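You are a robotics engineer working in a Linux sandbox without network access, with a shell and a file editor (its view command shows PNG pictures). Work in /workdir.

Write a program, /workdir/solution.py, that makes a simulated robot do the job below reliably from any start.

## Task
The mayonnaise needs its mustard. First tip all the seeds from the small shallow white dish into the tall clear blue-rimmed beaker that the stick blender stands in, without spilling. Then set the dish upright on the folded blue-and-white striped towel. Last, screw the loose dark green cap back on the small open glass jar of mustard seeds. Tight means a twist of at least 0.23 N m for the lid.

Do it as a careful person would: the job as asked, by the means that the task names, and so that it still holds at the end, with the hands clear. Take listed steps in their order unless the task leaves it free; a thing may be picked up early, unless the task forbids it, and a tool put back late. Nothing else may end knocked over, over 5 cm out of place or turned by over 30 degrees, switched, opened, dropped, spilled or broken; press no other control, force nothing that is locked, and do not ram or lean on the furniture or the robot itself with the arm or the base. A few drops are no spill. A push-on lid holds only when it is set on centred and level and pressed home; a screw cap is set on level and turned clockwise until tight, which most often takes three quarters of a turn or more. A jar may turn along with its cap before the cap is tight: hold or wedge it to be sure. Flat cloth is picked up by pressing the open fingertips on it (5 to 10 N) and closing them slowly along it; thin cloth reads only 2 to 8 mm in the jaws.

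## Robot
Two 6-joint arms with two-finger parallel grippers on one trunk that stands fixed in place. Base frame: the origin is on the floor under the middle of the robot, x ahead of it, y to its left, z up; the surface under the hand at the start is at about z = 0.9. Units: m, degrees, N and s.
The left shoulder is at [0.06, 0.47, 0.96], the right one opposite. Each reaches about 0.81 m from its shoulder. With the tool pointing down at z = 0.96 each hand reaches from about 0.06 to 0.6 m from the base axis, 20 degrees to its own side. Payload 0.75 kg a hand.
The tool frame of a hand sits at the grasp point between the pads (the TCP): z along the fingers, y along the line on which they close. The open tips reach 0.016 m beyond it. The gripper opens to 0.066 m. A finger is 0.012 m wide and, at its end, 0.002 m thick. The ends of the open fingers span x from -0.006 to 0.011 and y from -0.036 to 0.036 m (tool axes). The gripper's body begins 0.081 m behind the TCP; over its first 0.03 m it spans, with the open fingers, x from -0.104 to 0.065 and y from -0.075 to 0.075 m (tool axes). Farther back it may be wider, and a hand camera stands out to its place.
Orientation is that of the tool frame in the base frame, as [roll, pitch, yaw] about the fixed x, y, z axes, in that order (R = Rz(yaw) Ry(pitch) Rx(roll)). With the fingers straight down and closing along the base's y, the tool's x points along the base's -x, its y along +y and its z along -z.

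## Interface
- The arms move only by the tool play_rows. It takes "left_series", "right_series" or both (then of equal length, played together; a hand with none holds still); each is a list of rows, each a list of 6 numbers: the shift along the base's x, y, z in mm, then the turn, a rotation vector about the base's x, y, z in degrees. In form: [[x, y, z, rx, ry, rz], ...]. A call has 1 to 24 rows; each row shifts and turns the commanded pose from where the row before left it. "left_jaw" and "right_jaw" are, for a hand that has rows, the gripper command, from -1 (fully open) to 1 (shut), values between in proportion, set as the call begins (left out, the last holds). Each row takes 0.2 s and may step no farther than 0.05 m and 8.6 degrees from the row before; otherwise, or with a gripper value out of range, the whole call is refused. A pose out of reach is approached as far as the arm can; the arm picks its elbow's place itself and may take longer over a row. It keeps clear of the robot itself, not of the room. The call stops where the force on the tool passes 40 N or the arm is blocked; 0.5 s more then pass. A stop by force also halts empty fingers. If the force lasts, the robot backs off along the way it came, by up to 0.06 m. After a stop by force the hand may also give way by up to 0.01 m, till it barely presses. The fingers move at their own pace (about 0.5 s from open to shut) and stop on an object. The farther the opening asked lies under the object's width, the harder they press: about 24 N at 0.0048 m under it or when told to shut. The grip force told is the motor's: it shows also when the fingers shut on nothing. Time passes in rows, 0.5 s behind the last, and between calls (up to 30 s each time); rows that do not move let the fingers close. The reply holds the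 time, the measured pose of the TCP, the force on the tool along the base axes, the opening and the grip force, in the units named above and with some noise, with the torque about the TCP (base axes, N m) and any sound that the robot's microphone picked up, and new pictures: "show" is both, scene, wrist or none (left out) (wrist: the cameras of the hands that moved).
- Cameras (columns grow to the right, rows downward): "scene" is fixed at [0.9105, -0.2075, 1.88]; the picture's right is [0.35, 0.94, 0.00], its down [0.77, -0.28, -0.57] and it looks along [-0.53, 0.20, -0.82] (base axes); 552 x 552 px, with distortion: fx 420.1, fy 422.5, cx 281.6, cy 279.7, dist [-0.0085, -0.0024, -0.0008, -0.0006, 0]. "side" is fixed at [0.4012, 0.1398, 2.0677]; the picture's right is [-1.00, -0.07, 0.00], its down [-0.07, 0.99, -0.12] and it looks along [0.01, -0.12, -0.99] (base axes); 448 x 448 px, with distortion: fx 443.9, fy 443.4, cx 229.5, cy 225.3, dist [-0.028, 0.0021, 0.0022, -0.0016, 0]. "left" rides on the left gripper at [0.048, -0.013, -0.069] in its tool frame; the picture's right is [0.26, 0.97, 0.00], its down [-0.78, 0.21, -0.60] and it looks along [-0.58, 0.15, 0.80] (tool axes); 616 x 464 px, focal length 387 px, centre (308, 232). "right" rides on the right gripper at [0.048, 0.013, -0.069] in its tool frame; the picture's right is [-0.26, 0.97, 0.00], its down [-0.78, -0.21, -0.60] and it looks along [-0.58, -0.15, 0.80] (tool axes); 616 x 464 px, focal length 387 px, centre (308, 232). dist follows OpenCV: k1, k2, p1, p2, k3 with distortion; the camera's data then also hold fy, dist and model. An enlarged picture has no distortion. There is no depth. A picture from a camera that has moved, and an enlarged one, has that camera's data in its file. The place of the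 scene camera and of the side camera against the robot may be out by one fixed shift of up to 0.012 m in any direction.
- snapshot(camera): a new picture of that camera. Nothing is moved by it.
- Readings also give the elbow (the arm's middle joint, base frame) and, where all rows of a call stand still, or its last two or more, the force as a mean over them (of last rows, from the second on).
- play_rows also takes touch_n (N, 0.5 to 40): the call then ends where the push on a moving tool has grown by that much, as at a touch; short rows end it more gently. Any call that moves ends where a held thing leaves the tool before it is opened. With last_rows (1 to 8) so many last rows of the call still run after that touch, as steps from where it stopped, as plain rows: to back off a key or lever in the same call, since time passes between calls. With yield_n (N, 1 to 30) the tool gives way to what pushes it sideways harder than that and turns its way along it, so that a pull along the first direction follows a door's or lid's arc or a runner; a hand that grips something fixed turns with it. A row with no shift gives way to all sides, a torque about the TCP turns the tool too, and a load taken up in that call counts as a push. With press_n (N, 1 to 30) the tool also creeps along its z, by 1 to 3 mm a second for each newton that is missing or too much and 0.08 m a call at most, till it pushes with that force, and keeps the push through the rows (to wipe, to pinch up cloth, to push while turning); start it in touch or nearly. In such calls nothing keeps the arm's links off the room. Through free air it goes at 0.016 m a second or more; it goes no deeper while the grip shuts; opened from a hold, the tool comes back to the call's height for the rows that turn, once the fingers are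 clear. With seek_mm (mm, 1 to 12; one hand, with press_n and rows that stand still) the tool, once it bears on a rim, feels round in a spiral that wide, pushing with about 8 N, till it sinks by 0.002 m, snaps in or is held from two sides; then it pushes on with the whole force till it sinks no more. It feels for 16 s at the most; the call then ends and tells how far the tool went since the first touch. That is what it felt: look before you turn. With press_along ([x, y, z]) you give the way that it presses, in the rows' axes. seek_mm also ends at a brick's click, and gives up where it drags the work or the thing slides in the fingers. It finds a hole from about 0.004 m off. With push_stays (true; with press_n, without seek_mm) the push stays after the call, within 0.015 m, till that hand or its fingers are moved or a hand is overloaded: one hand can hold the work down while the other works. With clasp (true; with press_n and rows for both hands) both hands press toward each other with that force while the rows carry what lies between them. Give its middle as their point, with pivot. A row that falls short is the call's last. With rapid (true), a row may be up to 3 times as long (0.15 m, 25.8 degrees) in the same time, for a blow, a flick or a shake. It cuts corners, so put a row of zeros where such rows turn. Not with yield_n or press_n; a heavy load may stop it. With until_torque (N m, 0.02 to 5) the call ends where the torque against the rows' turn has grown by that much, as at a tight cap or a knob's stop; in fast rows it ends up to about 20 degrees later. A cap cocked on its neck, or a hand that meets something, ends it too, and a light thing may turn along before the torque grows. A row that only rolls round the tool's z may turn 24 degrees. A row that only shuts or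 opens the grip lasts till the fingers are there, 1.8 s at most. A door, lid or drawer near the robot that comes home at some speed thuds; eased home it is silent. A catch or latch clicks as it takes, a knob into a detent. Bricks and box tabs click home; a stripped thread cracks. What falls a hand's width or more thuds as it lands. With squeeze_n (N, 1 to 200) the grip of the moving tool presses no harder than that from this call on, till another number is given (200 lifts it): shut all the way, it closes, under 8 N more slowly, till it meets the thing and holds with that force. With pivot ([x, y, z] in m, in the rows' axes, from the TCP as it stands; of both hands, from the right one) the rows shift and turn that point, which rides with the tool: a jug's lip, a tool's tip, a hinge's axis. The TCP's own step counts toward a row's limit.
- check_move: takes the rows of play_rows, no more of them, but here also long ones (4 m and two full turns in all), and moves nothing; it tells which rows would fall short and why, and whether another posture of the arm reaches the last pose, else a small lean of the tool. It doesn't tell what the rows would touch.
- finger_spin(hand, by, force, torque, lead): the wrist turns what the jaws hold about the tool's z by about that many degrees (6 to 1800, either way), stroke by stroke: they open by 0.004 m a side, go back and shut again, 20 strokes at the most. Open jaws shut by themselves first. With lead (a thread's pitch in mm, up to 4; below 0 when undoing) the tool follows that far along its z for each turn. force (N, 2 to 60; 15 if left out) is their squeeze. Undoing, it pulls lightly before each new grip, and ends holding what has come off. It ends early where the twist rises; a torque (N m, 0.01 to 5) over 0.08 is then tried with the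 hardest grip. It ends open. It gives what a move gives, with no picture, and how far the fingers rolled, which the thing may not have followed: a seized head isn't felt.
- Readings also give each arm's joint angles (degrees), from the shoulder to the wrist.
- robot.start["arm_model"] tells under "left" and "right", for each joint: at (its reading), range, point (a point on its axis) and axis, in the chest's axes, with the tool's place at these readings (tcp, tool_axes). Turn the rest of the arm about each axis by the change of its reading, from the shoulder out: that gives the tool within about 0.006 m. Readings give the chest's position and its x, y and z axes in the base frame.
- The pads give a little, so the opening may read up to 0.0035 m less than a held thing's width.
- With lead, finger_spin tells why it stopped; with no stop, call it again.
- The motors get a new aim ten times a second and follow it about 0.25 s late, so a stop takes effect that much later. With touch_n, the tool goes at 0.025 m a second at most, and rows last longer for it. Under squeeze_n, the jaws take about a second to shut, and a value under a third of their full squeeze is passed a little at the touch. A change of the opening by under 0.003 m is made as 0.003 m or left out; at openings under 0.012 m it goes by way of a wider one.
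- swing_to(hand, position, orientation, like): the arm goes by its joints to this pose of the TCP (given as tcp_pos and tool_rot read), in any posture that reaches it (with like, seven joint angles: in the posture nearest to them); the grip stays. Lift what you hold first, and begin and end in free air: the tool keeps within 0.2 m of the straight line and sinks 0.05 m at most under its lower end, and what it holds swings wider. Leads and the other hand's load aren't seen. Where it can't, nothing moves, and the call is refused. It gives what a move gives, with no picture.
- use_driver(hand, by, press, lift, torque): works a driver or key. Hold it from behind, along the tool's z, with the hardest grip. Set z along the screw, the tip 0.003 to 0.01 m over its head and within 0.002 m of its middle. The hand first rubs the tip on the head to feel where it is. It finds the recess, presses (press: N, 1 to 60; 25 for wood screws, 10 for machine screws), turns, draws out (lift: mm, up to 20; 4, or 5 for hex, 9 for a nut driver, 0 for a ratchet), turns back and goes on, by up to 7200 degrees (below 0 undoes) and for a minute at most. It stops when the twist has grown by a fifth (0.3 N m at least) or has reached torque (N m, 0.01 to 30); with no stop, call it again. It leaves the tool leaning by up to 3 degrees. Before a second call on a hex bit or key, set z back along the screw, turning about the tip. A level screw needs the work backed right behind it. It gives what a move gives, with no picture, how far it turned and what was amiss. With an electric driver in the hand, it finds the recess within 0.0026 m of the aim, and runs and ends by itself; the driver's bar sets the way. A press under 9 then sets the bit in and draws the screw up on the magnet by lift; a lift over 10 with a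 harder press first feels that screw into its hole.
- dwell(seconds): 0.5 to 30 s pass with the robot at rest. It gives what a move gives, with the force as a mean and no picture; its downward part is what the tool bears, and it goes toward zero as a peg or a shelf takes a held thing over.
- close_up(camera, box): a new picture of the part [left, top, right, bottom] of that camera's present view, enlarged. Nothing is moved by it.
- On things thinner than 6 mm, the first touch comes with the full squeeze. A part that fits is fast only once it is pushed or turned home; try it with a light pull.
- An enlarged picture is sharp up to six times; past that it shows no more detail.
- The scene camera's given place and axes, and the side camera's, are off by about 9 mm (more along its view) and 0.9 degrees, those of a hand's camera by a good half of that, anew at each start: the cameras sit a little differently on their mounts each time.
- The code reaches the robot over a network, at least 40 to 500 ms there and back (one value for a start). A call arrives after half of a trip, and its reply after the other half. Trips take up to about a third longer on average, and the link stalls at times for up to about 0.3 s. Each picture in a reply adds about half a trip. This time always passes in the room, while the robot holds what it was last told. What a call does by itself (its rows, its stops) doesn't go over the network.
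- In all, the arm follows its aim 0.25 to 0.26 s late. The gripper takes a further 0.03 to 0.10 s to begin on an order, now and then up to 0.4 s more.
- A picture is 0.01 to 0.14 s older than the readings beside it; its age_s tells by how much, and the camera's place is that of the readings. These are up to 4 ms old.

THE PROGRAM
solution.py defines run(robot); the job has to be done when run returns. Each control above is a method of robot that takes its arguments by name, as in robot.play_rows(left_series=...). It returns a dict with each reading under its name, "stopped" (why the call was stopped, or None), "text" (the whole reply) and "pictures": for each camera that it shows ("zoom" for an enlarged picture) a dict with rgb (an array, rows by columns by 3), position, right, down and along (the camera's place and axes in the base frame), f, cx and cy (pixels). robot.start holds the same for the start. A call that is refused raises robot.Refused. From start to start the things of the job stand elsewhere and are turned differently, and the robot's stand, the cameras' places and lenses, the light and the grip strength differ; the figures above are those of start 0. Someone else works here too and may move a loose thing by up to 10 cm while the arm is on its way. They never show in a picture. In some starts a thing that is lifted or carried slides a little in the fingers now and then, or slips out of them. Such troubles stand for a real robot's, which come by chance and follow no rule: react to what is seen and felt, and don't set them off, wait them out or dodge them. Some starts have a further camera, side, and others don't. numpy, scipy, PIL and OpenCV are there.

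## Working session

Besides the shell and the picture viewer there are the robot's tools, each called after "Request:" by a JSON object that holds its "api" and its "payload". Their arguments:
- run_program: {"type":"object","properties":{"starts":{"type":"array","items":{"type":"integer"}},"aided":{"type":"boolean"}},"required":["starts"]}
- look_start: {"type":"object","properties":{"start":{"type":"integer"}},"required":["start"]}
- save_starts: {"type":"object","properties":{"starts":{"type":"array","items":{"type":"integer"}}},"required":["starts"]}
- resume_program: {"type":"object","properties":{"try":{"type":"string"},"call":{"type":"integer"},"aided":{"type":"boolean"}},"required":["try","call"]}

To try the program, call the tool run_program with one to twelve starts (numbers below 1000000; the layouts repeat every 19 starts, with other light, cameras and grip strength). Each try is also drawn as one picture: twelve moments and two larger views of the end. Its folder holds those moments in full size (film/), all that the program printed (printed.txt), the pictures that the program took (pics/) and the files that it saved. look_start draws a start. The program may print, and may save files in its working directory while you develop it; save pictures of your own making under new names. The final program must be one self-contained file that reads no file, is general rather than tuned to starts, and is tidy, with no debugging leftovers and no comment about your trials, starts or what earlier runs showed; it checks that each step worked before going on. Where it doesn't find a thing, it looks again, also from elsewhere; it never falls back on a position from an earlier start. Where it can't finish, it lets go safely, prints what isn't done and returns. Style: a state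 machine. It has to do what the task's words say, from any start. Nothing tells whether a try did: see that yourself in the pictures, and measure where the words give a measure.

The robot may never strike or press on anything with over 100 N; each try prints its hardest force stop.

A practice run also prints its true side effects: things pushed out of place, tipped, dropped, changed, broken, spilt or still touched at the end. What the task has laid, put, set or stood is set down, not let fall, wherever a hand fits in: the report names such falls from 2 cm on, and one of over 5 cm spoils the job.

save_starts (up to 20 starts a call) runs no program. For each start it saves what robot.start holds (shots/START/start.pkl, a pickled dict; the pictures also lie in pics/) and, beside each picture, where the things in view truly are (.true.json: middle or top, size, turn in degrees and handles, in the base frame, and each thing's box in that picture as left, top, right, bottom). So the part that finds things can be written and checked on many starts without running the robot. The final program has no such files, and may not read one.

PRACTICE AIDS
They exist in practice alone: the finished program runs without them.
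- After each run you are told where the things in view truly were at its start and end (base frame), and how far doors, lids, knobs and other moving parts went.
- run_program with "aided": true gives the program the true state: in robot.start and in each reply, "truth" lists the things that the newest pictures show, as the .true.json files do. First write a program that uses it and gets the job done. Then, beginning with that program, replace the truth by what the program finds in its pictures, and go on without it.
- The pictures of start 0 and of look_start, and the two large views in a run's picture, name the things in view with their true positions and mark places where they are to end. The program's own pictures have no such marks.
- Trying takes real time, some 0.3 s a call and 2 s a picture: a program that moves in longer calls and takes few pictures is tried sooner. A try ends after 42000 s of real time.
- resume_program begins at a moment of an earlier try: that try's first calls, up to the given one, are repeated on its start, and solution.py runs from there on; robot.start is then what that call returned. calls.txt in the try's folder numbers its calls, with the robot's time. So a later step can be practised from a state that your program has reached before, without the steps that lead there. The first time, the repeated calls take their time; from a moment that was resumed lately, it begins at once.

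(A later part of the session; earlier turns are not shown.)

```bash
cd /workdir && cat src/80_job.py
```

```text
# --------------------------------------------------------------------------------------
# The job, as a state machine. Each state is a method that returns the next state.
# --------------------------------------------------------------------------------------

State = enum.Enum("State", "SURVEY PINCH_DISH CARRY_DISH POUR SET_DISH CHECK_DISH HOLD_JAR SIGHT_NECK GRIP_CAP "
                           "CARRY_CAP CENTRE_CAP SEAT_CAP SCREW_CAP UNSCREW_CAP TIGHTEN_CAP RELEASE_JAR PARK "
                           "RECOVER GIVE_UP DONE")
FIRST_STATE, MOST_VISITS = State.SURVEY, 9
CAP_OPENING, TIGHT, LEAST_TURN, MOST_TURN = 0.054, 0.23, 150.0, 900.0
HELD_WIDTH = {"dish": (0.0008, 0.014), "jar": (0.036, 0.048), "cap": (0.031, 0.043)}


class Job:
    def __init__(self, robot):
        self.link, self.world = Link(robot), World()
        self.arms = {hand: Arm(hand, self.link, self.world) for hand in HANDS}
        self.left, self.right = self.arms["left"], self.arms["right"]
        self.eyes = Eyes(self.link, self.world, self.arms)
        self.dish_arm = self.left
        self.dish_is_set = self.cap_is_on = self.cap_is_tight = False
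        self.tilting = self.jar_home = self.stroke_start = self.neck_sighting = None
        self.turned = self.idle_twist = 0.0

    def run(self):
        state, visits = FIRST_STATE, collections.Counter()
        while state is not State.DONE:
            visits[state] += 1
            if visits[state] > MOST_VISITS:
                state = State.GIVE_UP
            try:
                state = getattr(self, state.name.lower())()
            except Trouble as trouble:
                print(f"{state.name}: {trouble}")
                state = State.RECOVER

    # ---- Steps that several states share ----

    def room(self, arm, ignore=(), width=None, load=None):
        held = [] if arm.load is None else [arm.load.name]
        body = hand_balls(arm.hand, arm.width if width is None else width, load or arm.load)
        return Room(self.world, arm.hand, body, self.arms[OTHER[arm.hand]].balls(), [*ignore, *held])

    def go_to_rest(self, arm):
        if np.abs(arm.joints_read - arm.rest).max() > 10:
            arm.travel(self.room(arm), arm.rest, within=0.03)

    def search(self, name):
        """Look for the thing with all cameras, with the free arms in one place after another."""
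        for arm, swing in ((self.left, -35), (self.left, -58), (self.left, -12), (self.left, 35),
                           (self.right, 50), (self.right, 28)):
            if arm.load is None:
                arm.travel(self.room(arm), arm.rest + [swing, 12, -14, 0, 6, 0], within=0.03)
                found = self.eyes.glance(arm, name) or self.eyes.spot(name)
                if arm is self.right:
                    self.go_to_rest(arm)
                if found:
                    return
        raise Trouble(f"the {name} is nowhere to be seen")

    def inspect(self, arm, name):
        """Have a close look at the thing with the hand's camera."""
        if arm.width < 0.06:
            arm.set_jaws(FULL_OPENING)
        for distance in (0.2, 0.26, 0.17):
            room = self.room(arm)
            middle = self.world.place(name) + PATCHES[name][0] * UP
            q = lookout(room, self.world.mount[arm.hand], middle, arm.joints, distance)
            if q is not None:
                arm.travel(room, q, within=0.02)
                if self.eyes.glance(arm, name):
                    return
                if not self.eyes.spot(name):
                    self.search(name)
        raise Trouble(f"the {arm.hand} hand gets no good look at the {name}")

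    def has_moved(self, arm, name):
        before = self.world.place(name)
        if not self.eyes.glance(arm, name, 0.012):
            self.eyes.spot(name)
        return norm(self.world.place(name) - before) > 0.012

    def hover(self, arm, tool, heights, least=0.012):
        """Go to the lowest of these heights over the pose at which the hand is well clear."""
        room = self.room(arm)
        q = postures(arm.hand, pose(np.outer(heights, UP)) @ tool)[0]
        clear = np.isfinite(room.cost(q, least))
        if not clear.any():
            raise Trouble(f"the {arm.hand} hand has no room to come down")
        arm.travel(room, q[clear.argmax()])

    @staticmethod
    def holds(arm):
        least, most = HELD_WIDTH[arm.load.name]
        return least < arm.width < most

    def check_load(self, arm):
        """Make sure that the hand still holds its load, and see how that sits now."""
        if not self.holds(arm):
            raise Trouble(f"the {arm.load.name} isn't in the {arm.hand} hand")
        self.eyes.load_seen(arm)

    @staticmethod
    def close_on(arm, name, frame):
        """Shut the fingers softly on the thing in that pose, then squeeze."""
        arm.set_jaws(0, squeeze_n=2)
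        arm.set_jaws(0, squeeze_n=FULL_SQUEEZE)
        for _ in range(2):
            if arm.reading("grip_force") < 17:
                arm.set_jaws(arm.width + 0.002)
                arm.set_jaws(0)
        least, most = HELD_WIDTH[name]
        if not least < arm.width < most:
            raise Trouble(f"the fingers have missed the {name}")
        arm.take(name, inverse(arm.tool) @ frame)

    def put_down(self, arm, place):
        """Stand the load level on the place below it, and let go."""
        down = arm.holding_at(place)
        arm.move(shifted(down, 0.008 * UP), 0.012, within=0.003, tries=2)
        arm.move(down, 0.005, within=0.002, tries=1)
        self.world.set_moved(arm.load.name, pose(place))
        arm.let_go(arm.width + 0.015)

    def free_places(self, name, cost):
        """Bare places on the counter for the thing, those with the lowest cost and the most room first."""
        places = np.array([(x, y, self.world.counter_z) for x, y in PLAN[::10, ::10].reshape(-1, 2)])
        gaps = self.world.gaps_round(name, places)
        return [places[i] for i in ranked(np.where(gaps > 0.012, cost(places) - 2 * np.minimum(gaps, 0.05), np.inf), 30)]

    def set_aside(self, arm):
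        """Stand the load on a bare place within easy reach, keeping it upright on the way."""
        room, in_hand = self.room(arm), arm.load.frame
        for place in self.free_places(arm.load.name, lambda places: norm(places - SHOULDER[arm.hand] - 0.36 * X)
                                      + 0.7 * norm(places - arm.held[:3, 3])):
            q, _ = way_to_set_down(room, [place], in_hand, arm.joints)
            path = None if q is None else level_carry(room, in_hand, arm.joints, q)
            if path is not None:
                arm.follow(path, 0.018)
                self.check_load(arm)
                self.put_down(arm, place)
                return
        raise Trouble(f"there is no place to leave the {arm.load.name}")

    def back_off(self, arm):
        """Draw the open hand away from what it stands round: a level one backward, any other upward."""
        if self.room(arm).clearance(arm.joints) < 0.012:
            along = arm.tool[:3, 2]
            away = 0.012 * UP - 0.065 * along * [1, 1, 0] if along[2] > -0.35 else 0.03 * UP
            path = [arm.joints]
            for tool in straight(arm.tool, shifted(arm.tool, away), 0.004):
                path.append(joints_near(arm.hand, path[-1], tool))
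            arm.follow(path, 0.012)

    # ---- Finding everything ----

    def survey(self):
        for arm in self.arms.values():
            if arm.hand not in self.world.mount:
                self.eyes.calibrate(arm)
        for name in [name for name in THINGS if not self.eyes.spot(name, cameras=2)]:
            self.search(name)
        for name in ("beaker", "cap", "jar"):
            self.inspect(self.left, name)
        return State.PINCH_DISH

    # ---- The seeds and the dish ----

    def best_pinch(self, arm):
        """The grip and the posture for taking the dish; while it is full, one from which it can be poured."""
        room, options = self.room(arm, ["dish", "towel"], PINCH_OPENING), []
        for grip, dislike in RIM_GRIPS:
            loaded = self.room(arm, ["dish"], 0.005, Load("dish", inverse(grip)))
            pours = [(0, None)] if self.eyes.dish_is_empty else ways_to_pour(self.world, loaded, inverse(grip))
            pinches = ways_to_pinch(room, self.world.place("dish"), grip, arm.joints)
            options += [(dislike + a + b, grip, q, tilting, loaded) for a, q in pinches for b, tilting in pours]
        for _, grip, q, tilting, loaded in sorted(options, key=lambda option: option[0]):
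            if tilting is None or level_carry(loaded, inverse(grip), q, tilting[0]) is not None:
                return grip, q
        raise Trouble(f"the {arm.hand} hand finds no way to take the dish")

    def pinch_dish(self):
        arm = self.dish_arm
        self.inspect(arm, "dish")
        grip, q = self.best_pinch(arm)
        facing = (tool_pose(arm.hand, q) @ inverse(grip))[:3, :3]

        def over_rim(height):
            return pose(self.world.place("dish") + height * UP, facing) @ grip

        self.hover(arm, over_rim(0), [0.05, 0.07, 0.1, 0.13])
        if self.has_moved(arm, "dish"):
            return State.PINCH_DISH
        arm.set_jaws(PINCH_OPENING)
        arm.move(over_rim(0.024), 0.012, within=0.002)
        if self.has_moved(arm, "dish"):
            return State.RECOVER
        arm.move(over_rim(0), 0.008, within=0.0013)
        self.close_on(arm, "dish", arm.tool @ inverse(grip))
        self.check_load(arm)
        return State.SET_DISH if self.eyes.dish_is_empty else State.CARRY_DISH

    def carry_dish(self):
        arm = self.left
        if arm.held[2, 3] < self.world.counter_z + 0.02:
            arm.rise(0.03, 0.008)
        self.check_load(arm)
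        self.eyes.spot("beaker")
        room = self.room(arm)
        for _, self.tilting in ways_to_pour(self.world, room, arm.load.frame):
            path = level_carry(room, arm.load.frame, arm.joints, self.tilting[0])
            if path is not None:
                break
        else:
            raise Trouble("there is no way to pour with this grip")
        planned = arm.load.frame
        arm.follow(path, 0.018)
        self.check_load(arm)
        slid = norm(change_between(planned, arm.load.frame)[:3]) > 0.005
        return State.CARRY_DISH if self.has_moved(arm, "beaker") or slid else State.POUR

    def pour(self):
        arm = self.left
        arm.follow(self.tilting[:14], 0.02)
        arm.settle(self.tilting[13], 0.004, tries=2)
        arm.follow(self.tilting[14:], 0.011, pause=6)
        arm.follow(self.tilting[::-1], 0.03)
        self.check_load(arm)
        self.eyes.dish_is_empty = self.eyes.seeds_left(arm) < 2
        return State.SET_DISH if self.eyes.dish_is_empty else State.CARRY_DISH

    def set_dish(self):
        arm = self.dish_arm
        if arm.held[2, 3] < self.world.counter_z + 0.025:
            arm.rise(0.04, 0.01)
        self.check_load(arm)
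        self.eyes.spot("towel")
        towel, room = self.world.place("towel"), self.room(arm, ["towel"])
        inward = unit((SHOULDER[arm.hand] - towel) * [1, 1, 0])
        places = [towel + TOWEL_HEIGHT * UP + off * inward for off in np.linspace(0, 0.028, 5)]
        q, place = way_to_set_down(room, places, arm.load.frame, arm.joints)
        if q is None:
            between = self.free_places("dish", lambda places: np.max([norm(places - s) for s in SHOULDER.values()], 0))
            q, place = way_to_set_down(room, between, arm.load.frame, arm.joints)
        if q is None:
            raise Trouble("there is no place for the dish")
        arm.travel(self.room(arm), q)
        self.check_load(arm)
        if self.has_moved(arm, "towel"):
            return State.SET_DISH
        self.put_down(arm, place)
        arm.rise(0.045)
        if not self.world.support("dish", place):
            self.go_to_rest(arm)
            self.dish_arm = self.arms[OTHER[arm.hand]]
            return State.PINCH_DISH
        return State.CHECK_DISH

    def dish_is_on_towel(self):
        self.eyes.spot("towel")
        return norm((self.world.place("dish") - self.world.place("towel"))[:2]) < 0.04

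    def check_dish(self):
        self.inspect(self.dish_arm, "dish")
        self.go_to_rest(self.dish_arm)
        self.dish_is_set = self.dish_is_on_towel()
        if not self.dish_is_set:
            return State.PINCH_DISH
        return State.PARK if self.cap_is_tight else State.HOLD_JAR

    # ---- The jar and its cap ----

    def best_hold(self):
        """The nearest place to the jar's own where the right hand can hold it for the left, and how."""
        home, options = self.world.place("jar"), []
        holding = self.room(self.right, ["jar"], FULL_OPENING)
        for distance in np.arange(0, 0.22, 0.015):
            for place in home + distance * heading(ALL_ROUND[::2] if distance else ALL_ROUND[:1]):
                gaps = self.world.gaps_round("jar", np.linspace(home, place, 9))
                if gaps.min() >= min(gaps[0], 0.012):
                    options += [(cost + self.capping_cost(place, q[-1]) + 25 * distance + (distance > 0),
                                 place, side, q[0]) for cost, side, q in ways_to_hold_jar(holding, home, place)]
            best = min(options, key=lambda option: option[0], default=[np.inf])
            if best[0] < 25 * distance + 3.5:
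                break
        if not np.isfinite(best[0]):
            raise Trouble("the jar can't be held where both hands reach it")
        return best[1:]

    def capping_cost(self, place, holding):
        """How hard the left hand's work would be with the jar held there by the right arm in that posture."""
        body, jar = hand_balls("left", CAP_OPENING), Load("jar", inverse(tool_pose("right", holding)) @ pose(place))
        over_jar, over_cap = (Room(self.world, "left", body, arm_balls("right", holding, hand_balls("right", 0.043, load)),
                                   ["jar", "cap"]) for load in (None, jar))
        cost, _ = way_to_screw(over_jar, pose(place + 0.008 * heading(azimuth_of(place - SHOULDER["left"]))))
        if np.isfinite(cost) and not self.cap_is_on:
            cost += way_to_reach_cap(over_cap, self.world.frames["cap"], self.left.rest, 0.04)[0]
        return cost

    def hold_jar(self):
        arm = self.right
        self.go_to_rest(self.left)
        self.inspect(arm, "jar")
        place, side, q = self.best_hold()
        shift = place - self.world.place("jar")
        arm.travel(self.room(arm), q - 4 * LOWER)
        if self.has_moved(arm, "jar"):
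            return State.HOLD_JAR
        arm.move(before_jar(self.world.place("jar"), side), 0.012, within=0.003)
        if self.has_moved(arm, "jar"):
            return State.HOLD_JAR
        self.jar_home = self.world.place("jar")
        arm.move(jar_grip(self.jar_home + 0.006 * UP, side), 0.012, tries=0)
        arm.move(jar_grip(self.jar_home, side), 0.006, within=0.0015)
        self.close_on(arm, "jar", pose(self.jar_home))
        if shift.any():
            self.shift_jar(shift)
        arm.set_jaws(0, bearing=0.7)
        return State.SIGHT_NECK

    def shift_jar(self, shift):
        arm, start = self.right, self.right.tool
        arm.move(shifted(start, 0.007 * UP), 0.005, within=0.003)
        arm.move(shifted(start, 0.007 * UP + shift), 0.01, within=0.003)
        arm.move(shifted(start, shift - 0.001 * UP), 0.005, within=0.002, tries=2)
        self.world.set_moved("jar", pose(arm.held[:3, 3]))

    def sight_neck(self):
        """Look at the held jar from three sides, in the posture in which the cap will be set on."""
        arm = self.left
        self.world.set_moved("jar", self.world.frames["jar"])
        self.eyes.spot("jar")
        _, self.stroke_start = way_to_screw(self.room(arm, ["jar"], CAP_OPENING), self.world.frames["jar"])
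        if self.stroke_start is None:
            raise Trouble("the left hand has no room over the jar")
        arm.set_jaws(FULL_OPENING)
        self.hover(arm, cap_grip(self.world.frames["jar"], self.stroke_start), [CAP_HOVER], 0.006)
        cap = self.eyes.cap_near(self.world.frames["jar"] @ pose(CAP_SET_ON * UP))
        self.cap_is_on = cap is not None
        if self.cap_is_on:
            self.note_jar(cap[:3, 3] - CAP_SET_ON * UP)
            return State.SCREW_CAP
        fits = []
        for roll in (0, STROKE / 2, STROKE / 2):
            arm.follow([arm.joints + roll * ROLL], 0.04)
            fits.append(fitted(self.eyes.view(arm.hand), SHAPES["jar"], self.world.frames["jar"], 0.008, 0.2))
        places = np.array([fit.place for fit in fits if fit.match > 0.5 and fit.shown > 0.3])
        if len(places) < 2 or np.sort(norm((places - np.median(places, axis=0))[:, :2]))[1] > 0.0015:
            raise Trouble("the jar's neck doesn't show clearly")
        self.note_jar(np.median(places, axis=0))
        self.idle_twist += self.twist()
        return State.GRIP_CAP

    def note_jar(self, place):
        self.neck_sighting = self.left.joints_read, apply(inverse(self.left.tool), place)

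    def sighted_jar(self):
        """The held jar's pose by the left arm's own measure, so that the errors of its joints cancel."""
        joints_read, in_tool = self.neck_sighting
        return pose(apply(tool_pose("left", joints_read + self.world.joint_errors("left")), in_tool))

    def grip_cap(self):
        arm = self.left
        self.inspect(arm, "cap")
        _, side = way_to_reach_cap(self.room(arm, ["cap"], CAP_OPENING), self.world.frames["cap"], arm.joints, 0.04)
        if side is None:
            raise Trouble("the left hand finds no way to take the cap")

        def over_cap(height):
            return shifted(cap_grip(self.world.frames["cap"], side, 0.0015), height * UP)

        self.hover(arm, over_cap(0), [0.035, 0.06, 0.1])
        if self.has_moved(arm, "cap"):
            return State.GRIP_CAP
        arm.set_jaws(CAP_OPENING)
        arm.move(over_cap(0.02), 0.012, within=0.002)
        if self.has_moved(arm, "cap"):
            return State.RECOVER
        arm.move(over_cap(0), 0.008, within=0.0015)
        self.close_on(arm, "cap", self.world.frames["cap"])
        arm.rise(0.03)
        self.check_load(arm)
        return State.CARRY_CAP

    def carry_cap(self):
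        arm = self.left
        self.hover(arm, cap_grip(self.sighted_jar(), self.stroke_start), CAP_HOVER + np.arange(0.002, 0.02, 0.006), 0.005)
        self.check_load(arm)
        return State.CENTRE_CAP

    def bring_cap_to(self, height, step, tries=0):
        """Move the held cap to this height on the jar's axis; where it has got to, from the jar's foot."""
        arm, foot = self.left, self.sighted_jar()[:3, 3]
        arm.move(arm.holding_at(foot + height * UP), step, within=0.001, tries=tries)
        self.check_load(arm)
        return arm.held[:3, 3] - foot

    def centre_cap(self):
        """Line the cap up just over the neck by the right hand's camera, which sees both from below."""
        for attempt in range(6):
            cap = self.bring_cap_to(CAP_OVER_RIM, 0.005, tries=2)
            offset = self.eyes.cap_beside_neck(cap[2])
            if offset is None:
                break
            self.note_jar(apply(self.sighted_jar(), cap * [1, 1, 0] - offset))
            if norm(offset) < 0.0007 + 0.00015 * attempt:
                break
        return State.SEAT_CAP

    def seat_cap(self):
        arm = self.left
        for height in (0.094, CAP_SET_ON - 0.001):
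            cap = self.bring_cap_to(height, 0.003)
            if cap[2] > height + 0.0045 or tilt_of(arm.held) > 8:
                arm.rise(CAP_OVER_RIM - height, 0.005)
                return State.CENTRE_CAP
        self.cap_is_on, self.turned = True, 0.0
        return State.SCREW_CAP

    def regrip_cap(self, azimuth):
        """Let go of the cap on the jar, roll the hand to that azimuth and take it again."""
        arm, on_jar = self.left, self.sighted_jar() @ pose(CAP_SET_ON * UP)
        arm.let_go(CAP_OPENING)
        start = postures(arm.hand, cap_grip(on_jar, azimuth))[0]
        arm.follow([arm.joints + (start - arm.joints) * ROLL], 0.04)
        cap = self.eyes.cap_near(on_jar)
        if cap is None:
            raise Trouble("the cap doesn't show on the jar")
        level = pose(apply(cap, SHAPES["cap"].height / 2 * UP) - SHAPES["cap"].height / 2 * UP)
        self.note_jar(np.r_[level[:2, 3], self.sighted_jar()[2, 3]])
        arm.move(cap_grip(level, azimuth), 0.005, within=0.0012, tries=3)
        self.close_on(arm, "cap", cap)

    def turn_cap(self, angle, **options):
        """Turn the gripped cap along its thread, clockwise from above; True if that was stopped."""
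        arm, before = self.left, self.left.joints
        end = joints_near(arm.hand, before, shifted(arm.tool, -THREAD_PITCH * angle / 360 * UP))
        stopped = arm.follow([end + angle * ROLL], 0.02, pause=3, **options)
        self.turned += (arm.joints - before) @ ROLL
        return bool(stopped)

    def twist(self):
        """The torque with which the left hand turns the cap."""
        return -self.left.reading("moment") @ self.left.tool_read[:3, 2] - self.idle_twist

    def screw_cap(self):
        self.regrip_cap(self.stroke_start)
        if self.turn_cap(STROKE, until_torque=0.15):
            return State.TIGHTEN_CAP if self.turned > LEAST_TURN else State.UNSCREW_CAP
        if self.turned > MOST_TURN:
            raise Trouble("the cap's thread doesn't take")
        return State.SCREW_CAP

    def unscrew_cap(self):
        """Back off a cap that has jammed before it was down."""
        self.regrip_cap(self.stroke_start - STROKE)
        self.turn_cap(-STROKE)
        if self.turned > -20:
            return State.UNSCREW_CAP
        self.turned = 0.0
        return State.SCREW_CAP

    def tighten_cap(self):
        """Turn on in small steps until the twist is well over what is asked, or grows no more."""
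        self.regrip_cap(self.stroke_start)
        twists = []
        while len(twists) < 30 and np.sum(np.array(twists) > TIGHT) < 9:
            self.turn_cap(2.0)
            twists.append(self.twist())
            if len(twists) > 1 and min(twists[-2:]) > 1.55 * TIGHT:
                break
        reached = max(map(min, twists, twists[1:]))
        if reached < 1.15 * TIGHT:
            raise Trouble(f"the cap took a twist of only {reached:.2f} N m")
        print(f"The cap is tightened with {reached:.2f} N m after {self.turned:.0f} degrees.")
        self.cap_is_tight = True
        self.left.let_go(CAP_OPENING)
        self.left.rise(0.028)
        return State.RELEASE_JAR

    def release_jar(self):
        arm = self.right
        self.go_to_rest(self.left)
        back = (self.jar_home - arm.held[:3, 3]) * [1, 1, 0]
        if norm(back) > 0.02:
            self.shift_jar(back)
        arm.set_jaws(0, squeeze_n=2)
        arm.let_go(FULL_OPENING)
        self.back_off(arm)
        return State.PARK

    # ---- Ending, and getting out of trouble ----

    def park(self):
        for arm in self.arms.values():
            self.go_to_rest(arm)
        if self.eyes.spot("dish") and not self.dish_is_on_towel():
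            self.dish_is_set = False
            return State.PINCH_DISH
        print("The seeds are in the beaker, the dish is on the towel and the cap is tight.")
        return State.DONE

    def free_hand(self, arm):
        """Leave what the hand holds standing safely, and draw the hand back."""
        arm.play([arm.aim] * 4)
        if arm.load is not None and not self.holds(arm):
            self.world.set_moved(arm.load.name, pose([*arm.held[:2, 3], self.world.counter_z]))
        elif arm.load is not None and arm.load.name != "jar" and not (arm.load.name == "cap" and self.cap_is_on):
            self.set_aside(arm)
        arm.let_go(min(arm.width + 0.02, FULL_OPENING))
        self.back_off(arm)

    def recover(self):
        self.free_hand(self.left)
        if self.right.load is None or self.right.load.name != "jar" or not self.holds(self.right):
            self.free_hand(self.right)
            self.go_to_rest(self.right)
        if len(self.world.frames) < len(THINGS):
            return State.SURVEY
        if not self.dish_is_set:
            return State.PINCH_DISH
        if self.right.load is None:
            return State.PARK if self.cap_is_tight else State.HOLD_JAR
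        return State.RELEASE_JAR if self.cap_is_tight else State.SIGHT_NECK

    def give_up(self):
        for step, arm in itertools.product((self.free_hand, self.go_to_rest), self.arms.values()):
            try:
                step(arm)
            except Trouble as trouble:
                print(f"GIVE_UP: {trouble}")
        for part, done in (("tipping the seeds into the beaker", self.eyes.dish_is_empty),
                           ("setting the dish on the towel", self.dish_is_set),
                           ("screwing the cap tight", self.cap_is_tight)):
            if not done:
                print(f"Not done: {part}.")
        return State.DONE


def run(robot):
    Job(robot).run()
```

```bash
cd /workdir && cat src/20_view.py src/30_outline.py src/35_handcam.py
```

```text
# --------------------------------------------------------------------------------------
# Pictures
# --------------------------------------------------------------------------------------


def blurred(image, sigma):
    return cv2.GaussianBlur(image, (0, 0), sigma)


def sampled(image, pixels):
    pixels = np.asarray(pixels, np.float32)
    flat = pixels.reshape(-1, pixels.shape[-2], 2)
    values = cv2.remap(image, flat, None, cv2.INTER_LINEAR, borderMode=cv2.BORDER_REPLICATE)
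    return values.reshape(pixels.shape[:-1] + image.shape[2:])


class View:
    """A picture with its camera and its colour channels, balanced on the white counter."""

    def __init__(self, picture, camera=None):
        self.camera = camera
        self.joints_read = None
        axes = np.column_stack([picture["right"], picture["down"], picture["along"]])
        self.given = pose(picture["position"], Rotation.from_matrix(axes).as_matrix())
        self.frame = self.given
        self.focal = np.array([picture["f"], picture.get("fy", picture["f"])], float)
        self.centre = np.array([picture["cx"], picture["cy"]], float) - 0.5
        self.dist = picture.get("dist")
        rgb = np.asarray(picture["rgb"], np.float32)
        self.size = np.array(rgb.shape[1::-1])
        few = rgb[::4, ::4].reshape(-1, 3)
        pale = few[few.min(1) >= 0.7 * np.percentile(few.min(1), 95)]
        unclipped = pale[pale.max(1) < 250]
        cast = np.median(unclipped if len(unclipped) > 200 else pale, axis=0) + 1
        self.colour = rgb / cast * cast.mean() / max(float(np.median(pale)), 120.0)
        self.grey = self.colour.mean(2)
        red, green, blue = cv2.split(self.colour)
        self.teal = (0.6 * green + 0.4 * blue - red) - 1.2 * np.abs(green - blue)
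        self.amber = np.minimum(red - blue, 3 * np.minimum(red - green, green - blue))
        self.blue = blue - np.maximum(red, green)
        self.free = np.pad(np.ones(self.size[::-1] - 6, np.float32), 3)

    def project(self, points):
        local = apply(inverse(self.frame), points)
        xy = local[..., :2] / np.maximum(local[..., 2:], 0.005)
        return (xy + self._bend(xy)) * self.focal + self.centre

    def rays(self, pixels):
        xy = (np.asarray(pixels, float) - self.centre) / self.focal
        xy = xy - self._bend(xy - self._bend(xy))
        return unit(np.concatenate([xy, np.ones_like(xy[..., :1])], -1) @ self.frame[:3, :3].T)

    def at_height(self, pixels, z):
        rays = self.rays(pixels)
        return self.frame[:3, 3] + rays * (z - self.frame[2, 3]) / np.minimum(rays[..., 2:], -1e-3)

    def scale_at(self, point):
        """Pixels to the metre at that point."""
        return self.focal[0] / max((point - self.frame[:3, 3]) @ self.frame[:3, 2], 0.02)

    def hide(self, polygon, margin=5):
        """Leave a part of the picture out of all fits."""
        corners = np.clip(np.round(polygon), -1e4, 1e4).astype(np.int32).reshape(-1, 2)
        cv2.fillPoly(self.free, [corners], 0.0)
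        cv2.polylines(self.free, [corners], True, 0.0, 2 * margin)

    def hide_balls(self, body):
        for ball in body[apply(inverse(self.frame), body[:, :3])[:, 2] > 0.04]:
            radius = ball[3] * self.scale_at(ball[:3])
            self.hide(self.project(ball[:3]) + ring(radius, 0, 12)[:, :2])

    def _bend(self, xy):
        if self.dist is None:
            return 0.0
        k1, k2, p1, p2, k3 = self.dist
        x, y = np.clip(xy[..., 0], -1.2, 1.2), np.clip(xy[..., 1], -1.2, 1.2)
        r2 = x * x + y * y
        radial = r2 * (k1 + r2 * (k2 + r2 * k3))
        return np.stack([x * radial + 2 * p1 * x * y + p2 * (r2 + 2 * x * x),
                         y * radial + 2 * p2 * x * y + p1 * (r2 + 2 * y * y)], -1)


def across(image, pixels, normals, offsets):
    """The image along each normal, averaged a little along the edge."""
    places = pixels[:, None] + offsets[:, None] * normals[:, None]
    along = normals[:, None, ::-1] * [1, -1]
    return np.mean([sampled(image, places + k * along) for k in (-1.5, 0, 1.5)], axis=0)


def peaks(response, offsets):
    """Where each row of the response is highest, finer than its steps, and how high it is."""
    rows = np.arange(len(response))
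    best = response[:, 1:-1].argmax(1) + 1
    before, top, after = (response[rows, best + k] for k in (-1, 0, 1))
    fine = 0.5 * (before - after) / np.minimum(before - 2 * top + after, -1e-9)
    return offsets[best] + np.clip(fine, -1, 1) * (offsets[1] - offsets[0]), top


# --------------------------------------------------------------------------------------
# Outline fitting: the pose of a round thing of known size from one picture
# --------------------------------------------------------------------------------------


class Edge(enum.IntEnum):
    OUTER = 0       # the outermost edge of any colour
    TEAL = 1        # dark green inside
    AMBER = 2       # mustard-coloured inside
    BRIGHTER = 3    # brighter outside than inside
    DARKER = 4      # darker outside than inside
    BLUE_LINE = 5   # a thin blue line


class Shape:
    """A solid of revolution: convex parts as (profile, edge), lines as (radius, height, edge, arc)."""

    def __init__(self, radius, height, parts=(), lines=()):
        self.radius, self.height, self.lines = radius, height, lines
        self.parts = [(np.vstack([ring(r, z, 72) for r, z in profile]), edge) for profile, edge in parts]

    def body(self, frame, count=24):
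        return apply(frame, np.vstack([ring(self.radius, z, count) for z in (0, self.height)]))

    def outline(self, view, frame):
        """Points of the outline in the thing's own frame, their normals in the picture, their edges."""
        spacing = self.radius / 14 * view.scale_at(frame[:3, 3])
        hulls, pieces = [], []
        for cloud, _ in self.parts:
            pixels = view.project(apply(frame, cloud)).astype(np.float32)
            order = cv2.convexHull(pixels, returnPoints=False).ravel()
            order = np.r_[order, order[0]]
            hulls.append((cloud[order], pixels[order]))
        for (corners, pixels), (_, edge) in zip(hulls, self.parts):
            steps = np.diff(pixels, axis=0)
            lengths = np.r_[0, np.cumsum(norm(steps))]
            at = np.linspace(0, lengths[-1], int(np.clip(lengths[-1] / spacing, 30, 200)), endpoint=False)
            points = np.column_stack([np.interp(at, lengths, c) for c in corners.T])
            normals = unit(steps[np.searchsorted(lengths[:-1], at, "right") - 1])[:, ::-1] * [1, -1]
            others = [hull for _, hull in hulls if hull is not pixels]
            bare = [all(cv2.pointPolygonTest(hull, tuple(p), False) < 0 for hull in others)
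                    for p in view.project(apply(frame, points))]
            pieces.append((points[bare], normals[bare], edge))
        eye = apply(inverse(frame), view.frame[:3, 3])
        for radius, height, edge, arc in self.lines:
            points = ring(radius, height, 80)
            pixels = view.project(apply(frame, points))
            normals = unit(np.roll(pixels, -1, 0) - np.roll(pixels, 1, 0))[:, ::-1] * [1, -1]
            normals *= np.sign(np.sum(normals * (pixels - pixels.mean(0))))
            facing = points[:, :2] @ eye[:2] / radius - radius > 0.1 * norm(eye)
            shown = {"all": np.full(80, True), "top": np.full(80, eye[2] > height), "near": facing,
                     "near top": facing & (eye[2] > height)}[arc]
            pieces.append((points[shown], normals[shown], edge))
        return (np.vstack([p for p, _, _ in pieces]), np.vstack([n for _, n, _ in pieces]),
                np.concatenate([np.full(len(p), edge) for p, _, edge in pieces]))


def edge_channel(view, edge):
    """The channel that grows outward across this kind of edge, and a slope that counts as clear."""
    if edge == Edge.TEAL:
        return view.colour[..., 0] - np.maximum(view.teal, 0), 0.025
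    if edge == Edge.AMBER:
        return -np.maximum(view.amber, 0), 0.015
    if edge == Edge.BRIGHTER:
        return view.grey, 0.008
    return -view.grey, 0.006


def edge_field(view, edge, sigma):
    """Two layers whose mix, by an outline's normal, tells how well the edge shows at each pixel."""
    def slopes(image):
        image = 1.3 * (blurred(image, sigma) - blurred(image, 4 * sigma))
        return cv2.Sobel(image, -1, 1, 0) * sigma / 8, cv2.Sobel(image, -1, 0, 1) * sigma / 8

    if edge == Edge.BLUE_LINE:
        line = np.tanh((blurred(view.blue, sigma) - blurred(view.blue, 6 * sigma)) / 0.04)
        return line, 0 * line
    if edge == Edge.OUTER:
        gx, gy = slopes(view.colour)
        power = (gx * gx + gy * gy).mean(2) + 0.008 ** 2
        return (gx * gx - gy * gy).mean(2) / power, (2 * gx * gy).mean(2) / power
    channel, clear = edge_channel(view, edge)
    gx, gy = slopes(channel)
    power = np.hypot(gx, gy) + clear
    return gx / power, gy / power


def edge_mix(edge, normal):
    if edge == Edge.BLUE_LINE:
        return 1.0, 0.0
    if edge == Edge.OUTER:
        return normal[0] ** 2 - normal[1] ** 2, 2 * normal[0] * normal[1]
    return normal


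def edge_response(view, edge, pixels, normals, offsets, millimetre):
    """How clearly the edge shows at each offset along each normal; 1 is just clear."""
    def smooth(values, sigma):
        return gaussian_filter1d(values, sigma / (offsets[1] - offsets[0]), axis=1, mode="nearest")

    if edge == Edge.BLUE_LINE:
        blue = across(view.blue, pixels, normals, offsets)
        return (smooth(blue, max(1.0 * millimetre, 0.7)) - smooth(blue, max(3 * millimetre, 2))) / 0.012
    sigma = max(0.6, (0.4 if edge == Edge.BRIGHTER else 0.15) * millimetre)
    channel, clear = (view.colour, 0.008) if edge == Edge.OUTER else edge_channel(view, edge)
    slope = np.gradient(smooth(across(channel, pixels, normals, offsets), sigma), offsets, axis=1)
    slope *= max(sigma, 1.0) / clear
    if edge != Edge.OUTER:
        return slope
    strength = np.sqrt((slope ** 2).mean(2))
    first, last = (np.array([1.2 + 1.5 * sigma, 3.5 + 3 * sigma]) / (offsets[1] - offsets[0])).astype(int)
    padded = np.pad(strength, ((0, 0), (0, last)), mode="edge")
    beyond = np.max([padded[:, k:k + len(offsets)] for k in range(first, last + 1)], axis=0)
    return strength / (0.7 + 0.6 * beyond)


class Fit:
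    """A fitted pose with the share of the outline that is in view and the share of that which matches."""

    def __init__(self, frame, match, shown, information):
        self.frame, self.match, self.shown, self.information = frame, match, shown, information
        self.place, self.axis = frame[:3, 3], frame[:3, 2]


def refined(view, shape, frame, prior, stiffness, reaches=(3.0, 2.0, 1.2, 0.7, 0.7)):
    """Pull the outline onto the edges nearby; reaches are in millimetres at the thing."""
    millimetre = view.scale_at(apply(frame, shape.height * 0.7 * UP)) / 1000
    probes = np.diag([1e-4] * 3 + [0.05] * 3)
    for reach in reaches:
        reach = max(reach * millimetre, 1.5 * reach + 0.5)
        offsets = np.arange(-2 * reach - 3, 2 * reach + 8, 0.5)
        points, normals, edges = shape.outline(view, frame)
        pixels = view.project(apply(frame, points))
        found, strength = np.zeros((2, len(points)))
        for edge in np.unique(edges):
            these = edges == edge
            response = edge_response(view, edge, pixels[these], normals[these], offsets, millimetre)
            crest = (response >= np.roll(response, 1, 1)) & (response >= np.roll(response, -1, 1))
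            merit = crest * np.sqrt(np.maximum(response, 0)) * np.exp(-0.5 * (offsets / reach) ** 2)
            beside = np.abs(offsets - offsets[merit.argmax(1), None]) < 0.6
            found[these], strength[these] = peaks(response * beside, offsets)
        targets = pixels + normals * found[:, None]
        free = sampled(view.free, pixels) > 0.5
        trust = free * np.clip(strength - 0.5, 0, 1)

        def misses(trial):
            return np.sum((view.project(apply(trial, points)) - targets) * normals, axis=1)

        for _ in range(3):
            miss = misses(frame)
            slopes = np.column_stack([(misses(nudged(frame, p)) - miss) / p.sum() for p in probes])
            weights = trust / (1 + (miss / (0.5 * reach)) ** 2) ** 2 / max(1.5, 0.6 * millimetre) ** 2
            information = slopes.T @ (slopes * weights[:, None])
            pull = slopes.T @ (weights * miss) + stiffness @ change_between(prior, frame)
            frame = nudged(frame, -np.linalg.solve(information + stiffness, pull))
    close = np.abs(misses(frame)) < max(0.9, shape.radius * 22 * millimetre)
    return Fit(frame, np.sum(trust * close) / max(free.sum(), 1), free.mean(), information)


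def fitted(view, shape, guess, doubt=0.02, lean=4.0):
    """The best pose of the shape within about doubt (m) and lean (degrees) of the guess."""
    eye = view.frame[:3, 3]
    middle = apply(guess, shape.height * 0.7 * UP)
    scale = view.scale_at(middle)
    stride = max(1, int(round(scale * shape.radius / 30)))
    reach = int(np.clip(doubt * scale / stride, 4, 60))
    pad = 2 * reach + 1
    fields = {}
    for edge in np.unique(shape.outline(view, guess)[2]):
        layers = edge_field(view, edge, max(1.0, 0.0003 * scale))
        fields[edge] = [np.pad(blurred(f * view.free, stride)[::stride, ::stride], pad) for f in layers]
    sight = unit(middle - eye)
    sideways = unit(np.cross(sight, guess[:3, 2] + 1e-3 * X))
    depths = max(1, round(min(doubt / norm(middle - eye), 0.25) / 0.05))
    leans = 5.0 * np.arange(-int(lean / 4), int(lean / 4) + 1)
    candidates = []
    for depth, nod, roll in itertools.product(range(-depths, depths + 1), leans, leans):
        trial = turned_about(guess, middle, turn(nod * sideways + roll * sight))
        trial = shifted(trial, (middle - eye) * (1.05 ** depth - 1))
        points, normals, edges = shape.outline(view, trial)
        cells = np.round(view.project(apply(trial, points)) / stride).astype(int) + pad - reach
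        score = np.zeros((pad, pad), np.float32)
        for (u, v), normal, edge in zip(cells.tolist(), normals.tolist(), edges.tolist()):
            for layer, weight in zip(fields.get(edge, ()), edge_mix(edge, normal)):
                if 0 <= u <= layer.shape[1] - pad and 0 <= v <= layer.shape[0] - pad:
                    score += weight * layer[v:v + pad, u:u + pad]
        shift = (np.array(np.unravel_index(score.argmax(), score.shape))[::-1] - reach) * stride
        aside = (view.rays(view.project(middle) + shift) - sight) * norm(middle - eye) * 1.05 ** depth
        candidates.append((score.max() / len(points), shifted(trial, aside)))
    candidates.sort(key=lambda c: -c[0])
    stiffness = np.diag(np.array([doubt] * 3 + [lean] * 3) ** -2.0)
    fits = [refined(view, shape, trial, guess, stiffness) for _, trial in candidates[:4]]
    return max(fits, key=lambda fit: fit.match * np.sqrt(fit.shown))


def fitted_in_hand(view, shape, taken, pinch, rocking):
    """The best pose of a held shape. Since it was taken it can only have slid and swung between the fingers."""
    axes, lever = pinch[:3, :3].T, taken[:3, 3] - pinch[:3, 3]
    slides = np.hstack([axes, 0 * axes]) * np.c_[[0.002, 0.001, 0.002]]
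    swings = np.hstack([np.radians(np.cross(axes, lever)), axes]) * np.c_[[rocking, 4.0, rocking]]
    sinking = np.r_[-0.005 * unit(taken[:3, 2] - axes[1] * (axes[1] @ taken[:3, 2])), 0, 0, 0]
    ways = np.vstack([slides, swings, sinking])
    stiffness = 4 * np.linalg.inv(ways.T @ ways)
    fits = [refined(view, shape, nudged(taken, sunk * sinking + swung * swings[1]), taken, stiffness)
            for sunk, swung in ((0, 0), (1, 0), (2, 0), (1, -2.5), (1, 2.5))]

    def merit(fit):
        change = change_between(taken, fit.frame)
        return fit.match - 0.001 * change @ stiffness @ change

    return max(fits, key=merit)


SHAPES = {
    "cap": Shape(0.0195, 0.018, [([(0.01936, 0.0), (0.0186, 0.0165), (0.0176, 0.018)], Edge.TEAL)],
                 [(0.018, 0.0168, Edge.DARKER, "near top")]),
    "dish": Shape(0.0425, 0.03, [([(0.0236, 0.0), (0.0327, 0.008), (0.0392, 0.017), (0.0425, 0.0275),
                                   (0.0415, 0.0294)], Edge.OUTER)],
                  [(0.0398, 0.0296, Edge.BRIGHTER, "top")]),
    "jar": Shape(0.0215, 0.1, [([(0.0197, 0.0), (0.0216, 0.003), (0.0214, 0.073), (0.0194, 0.078)], Edge.OUTER),
                               ([(0.0175, 0.08), (0.0171, 0.0985), (0.0163, 0.0998)], Edge.OUTER)],
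                 [(0.0211, 0.0039, Edge.AMBER, "near")]),
    "beaker": Shape(0.053, 0.154, lines=[(0.0519, 0.153, Edge.BLUE_LINE, "all")]),
}


# --------------------------------------------------------------------------------------
# The hand cameras' true places on the tools, from the fingers' outlines
# --------------------------------------------------------------------------------------

# Corners along a finger's outline, in tool axes, with y counted outward from the jaw's face.
FINGER_OUTLINE = np.array([[12.65, 9.87, -4.0], [8.98, 0.31, 15.76], [-0.95, -0.12, 14.7],
                           [-13.35, 3.28, -20.0]]) / 1000
FINGER_REACH = {"left": 0.0011, "right": -0.0011}


def finger_outline(hand, side, width):
    return (FINGER_OUTLINE + [0, width / 2, FINGER_REACH[hand]]) * [1, side, 1]


def hide_fingers(view, hand, tool, width):
    for side in (-1, 1):
        back, tip, heel, inner = view.project(apply(tool, finger_outline(hand, side, width)))
        outward, downward = 900 * unit(back - tip), 900 * unit(inner - heel)
        view.hide([tip + outward, tip, heel, heel + downward, heel + downward + outward])


def camera_mount(hand, nominal, shots):
    """The camera's pose in the tool frame from (view, opening) pairs, and the share of edges found."""
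    spread = np.array([0.003, 0.003, 0.004, 0.3, 0.3, 0.3])
    shares = [np.linspace(0.08, 0.92, 14), np.linspace(0.25, 0.75, 6), np.linspace(0.08, 0.92, 20)]

    def outline(view, width, change):
        view.frame = nudged(nominal, change)
        pixels, normals = [], []
        for side in (-1, 1):
            corners = view.project(finger_outline(hand, side, width))
            for a, b, share in zip(corners, corners[1:], shares):
                pixels.append(a + share[:, None] * (b - a))
                normals.append(np.tile(unit(b - a)[::-1] * [-side, side], (len(share), 1)))
        return np.vstack(pixels), np.vstack(normals)

    change = np.zeros(6)
    for reach in (55, 25, 8, 3):
        offsets, edges = np.arange(-reach, reach + 0.1, 0.5), []
        for view, width in shots:
            pixels, normals = outline(view, width, change)
            grey = across(blurred(view.grey, 0.8), pixels, normals, offsets)
            found, strength = peaks(np.gradient(grey, axis=1), offsets)
            edges.append((pixels + normals * found[:, None], strength > 0.035))

        def misses(scaled):
            result = [scaled]
            for (view, width), (targets, clear) in zip(shots, edges):
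                pixels, normals = outline(view, width, scaled * spread)
                result.append(np.sum((pixels - targets) * normals, axis=1)[clear] / 0.5)
            return np.concatenate(result)

        solution = least_squares(misses, change / spread, loss="cauchy", f_scale=max(3, reach / 2))
        change = solution.x * spread
    return nudged(nominal, change), np.sum(np.abs(solution.fun[6:]) < 2) / (80 * len(shots))
```

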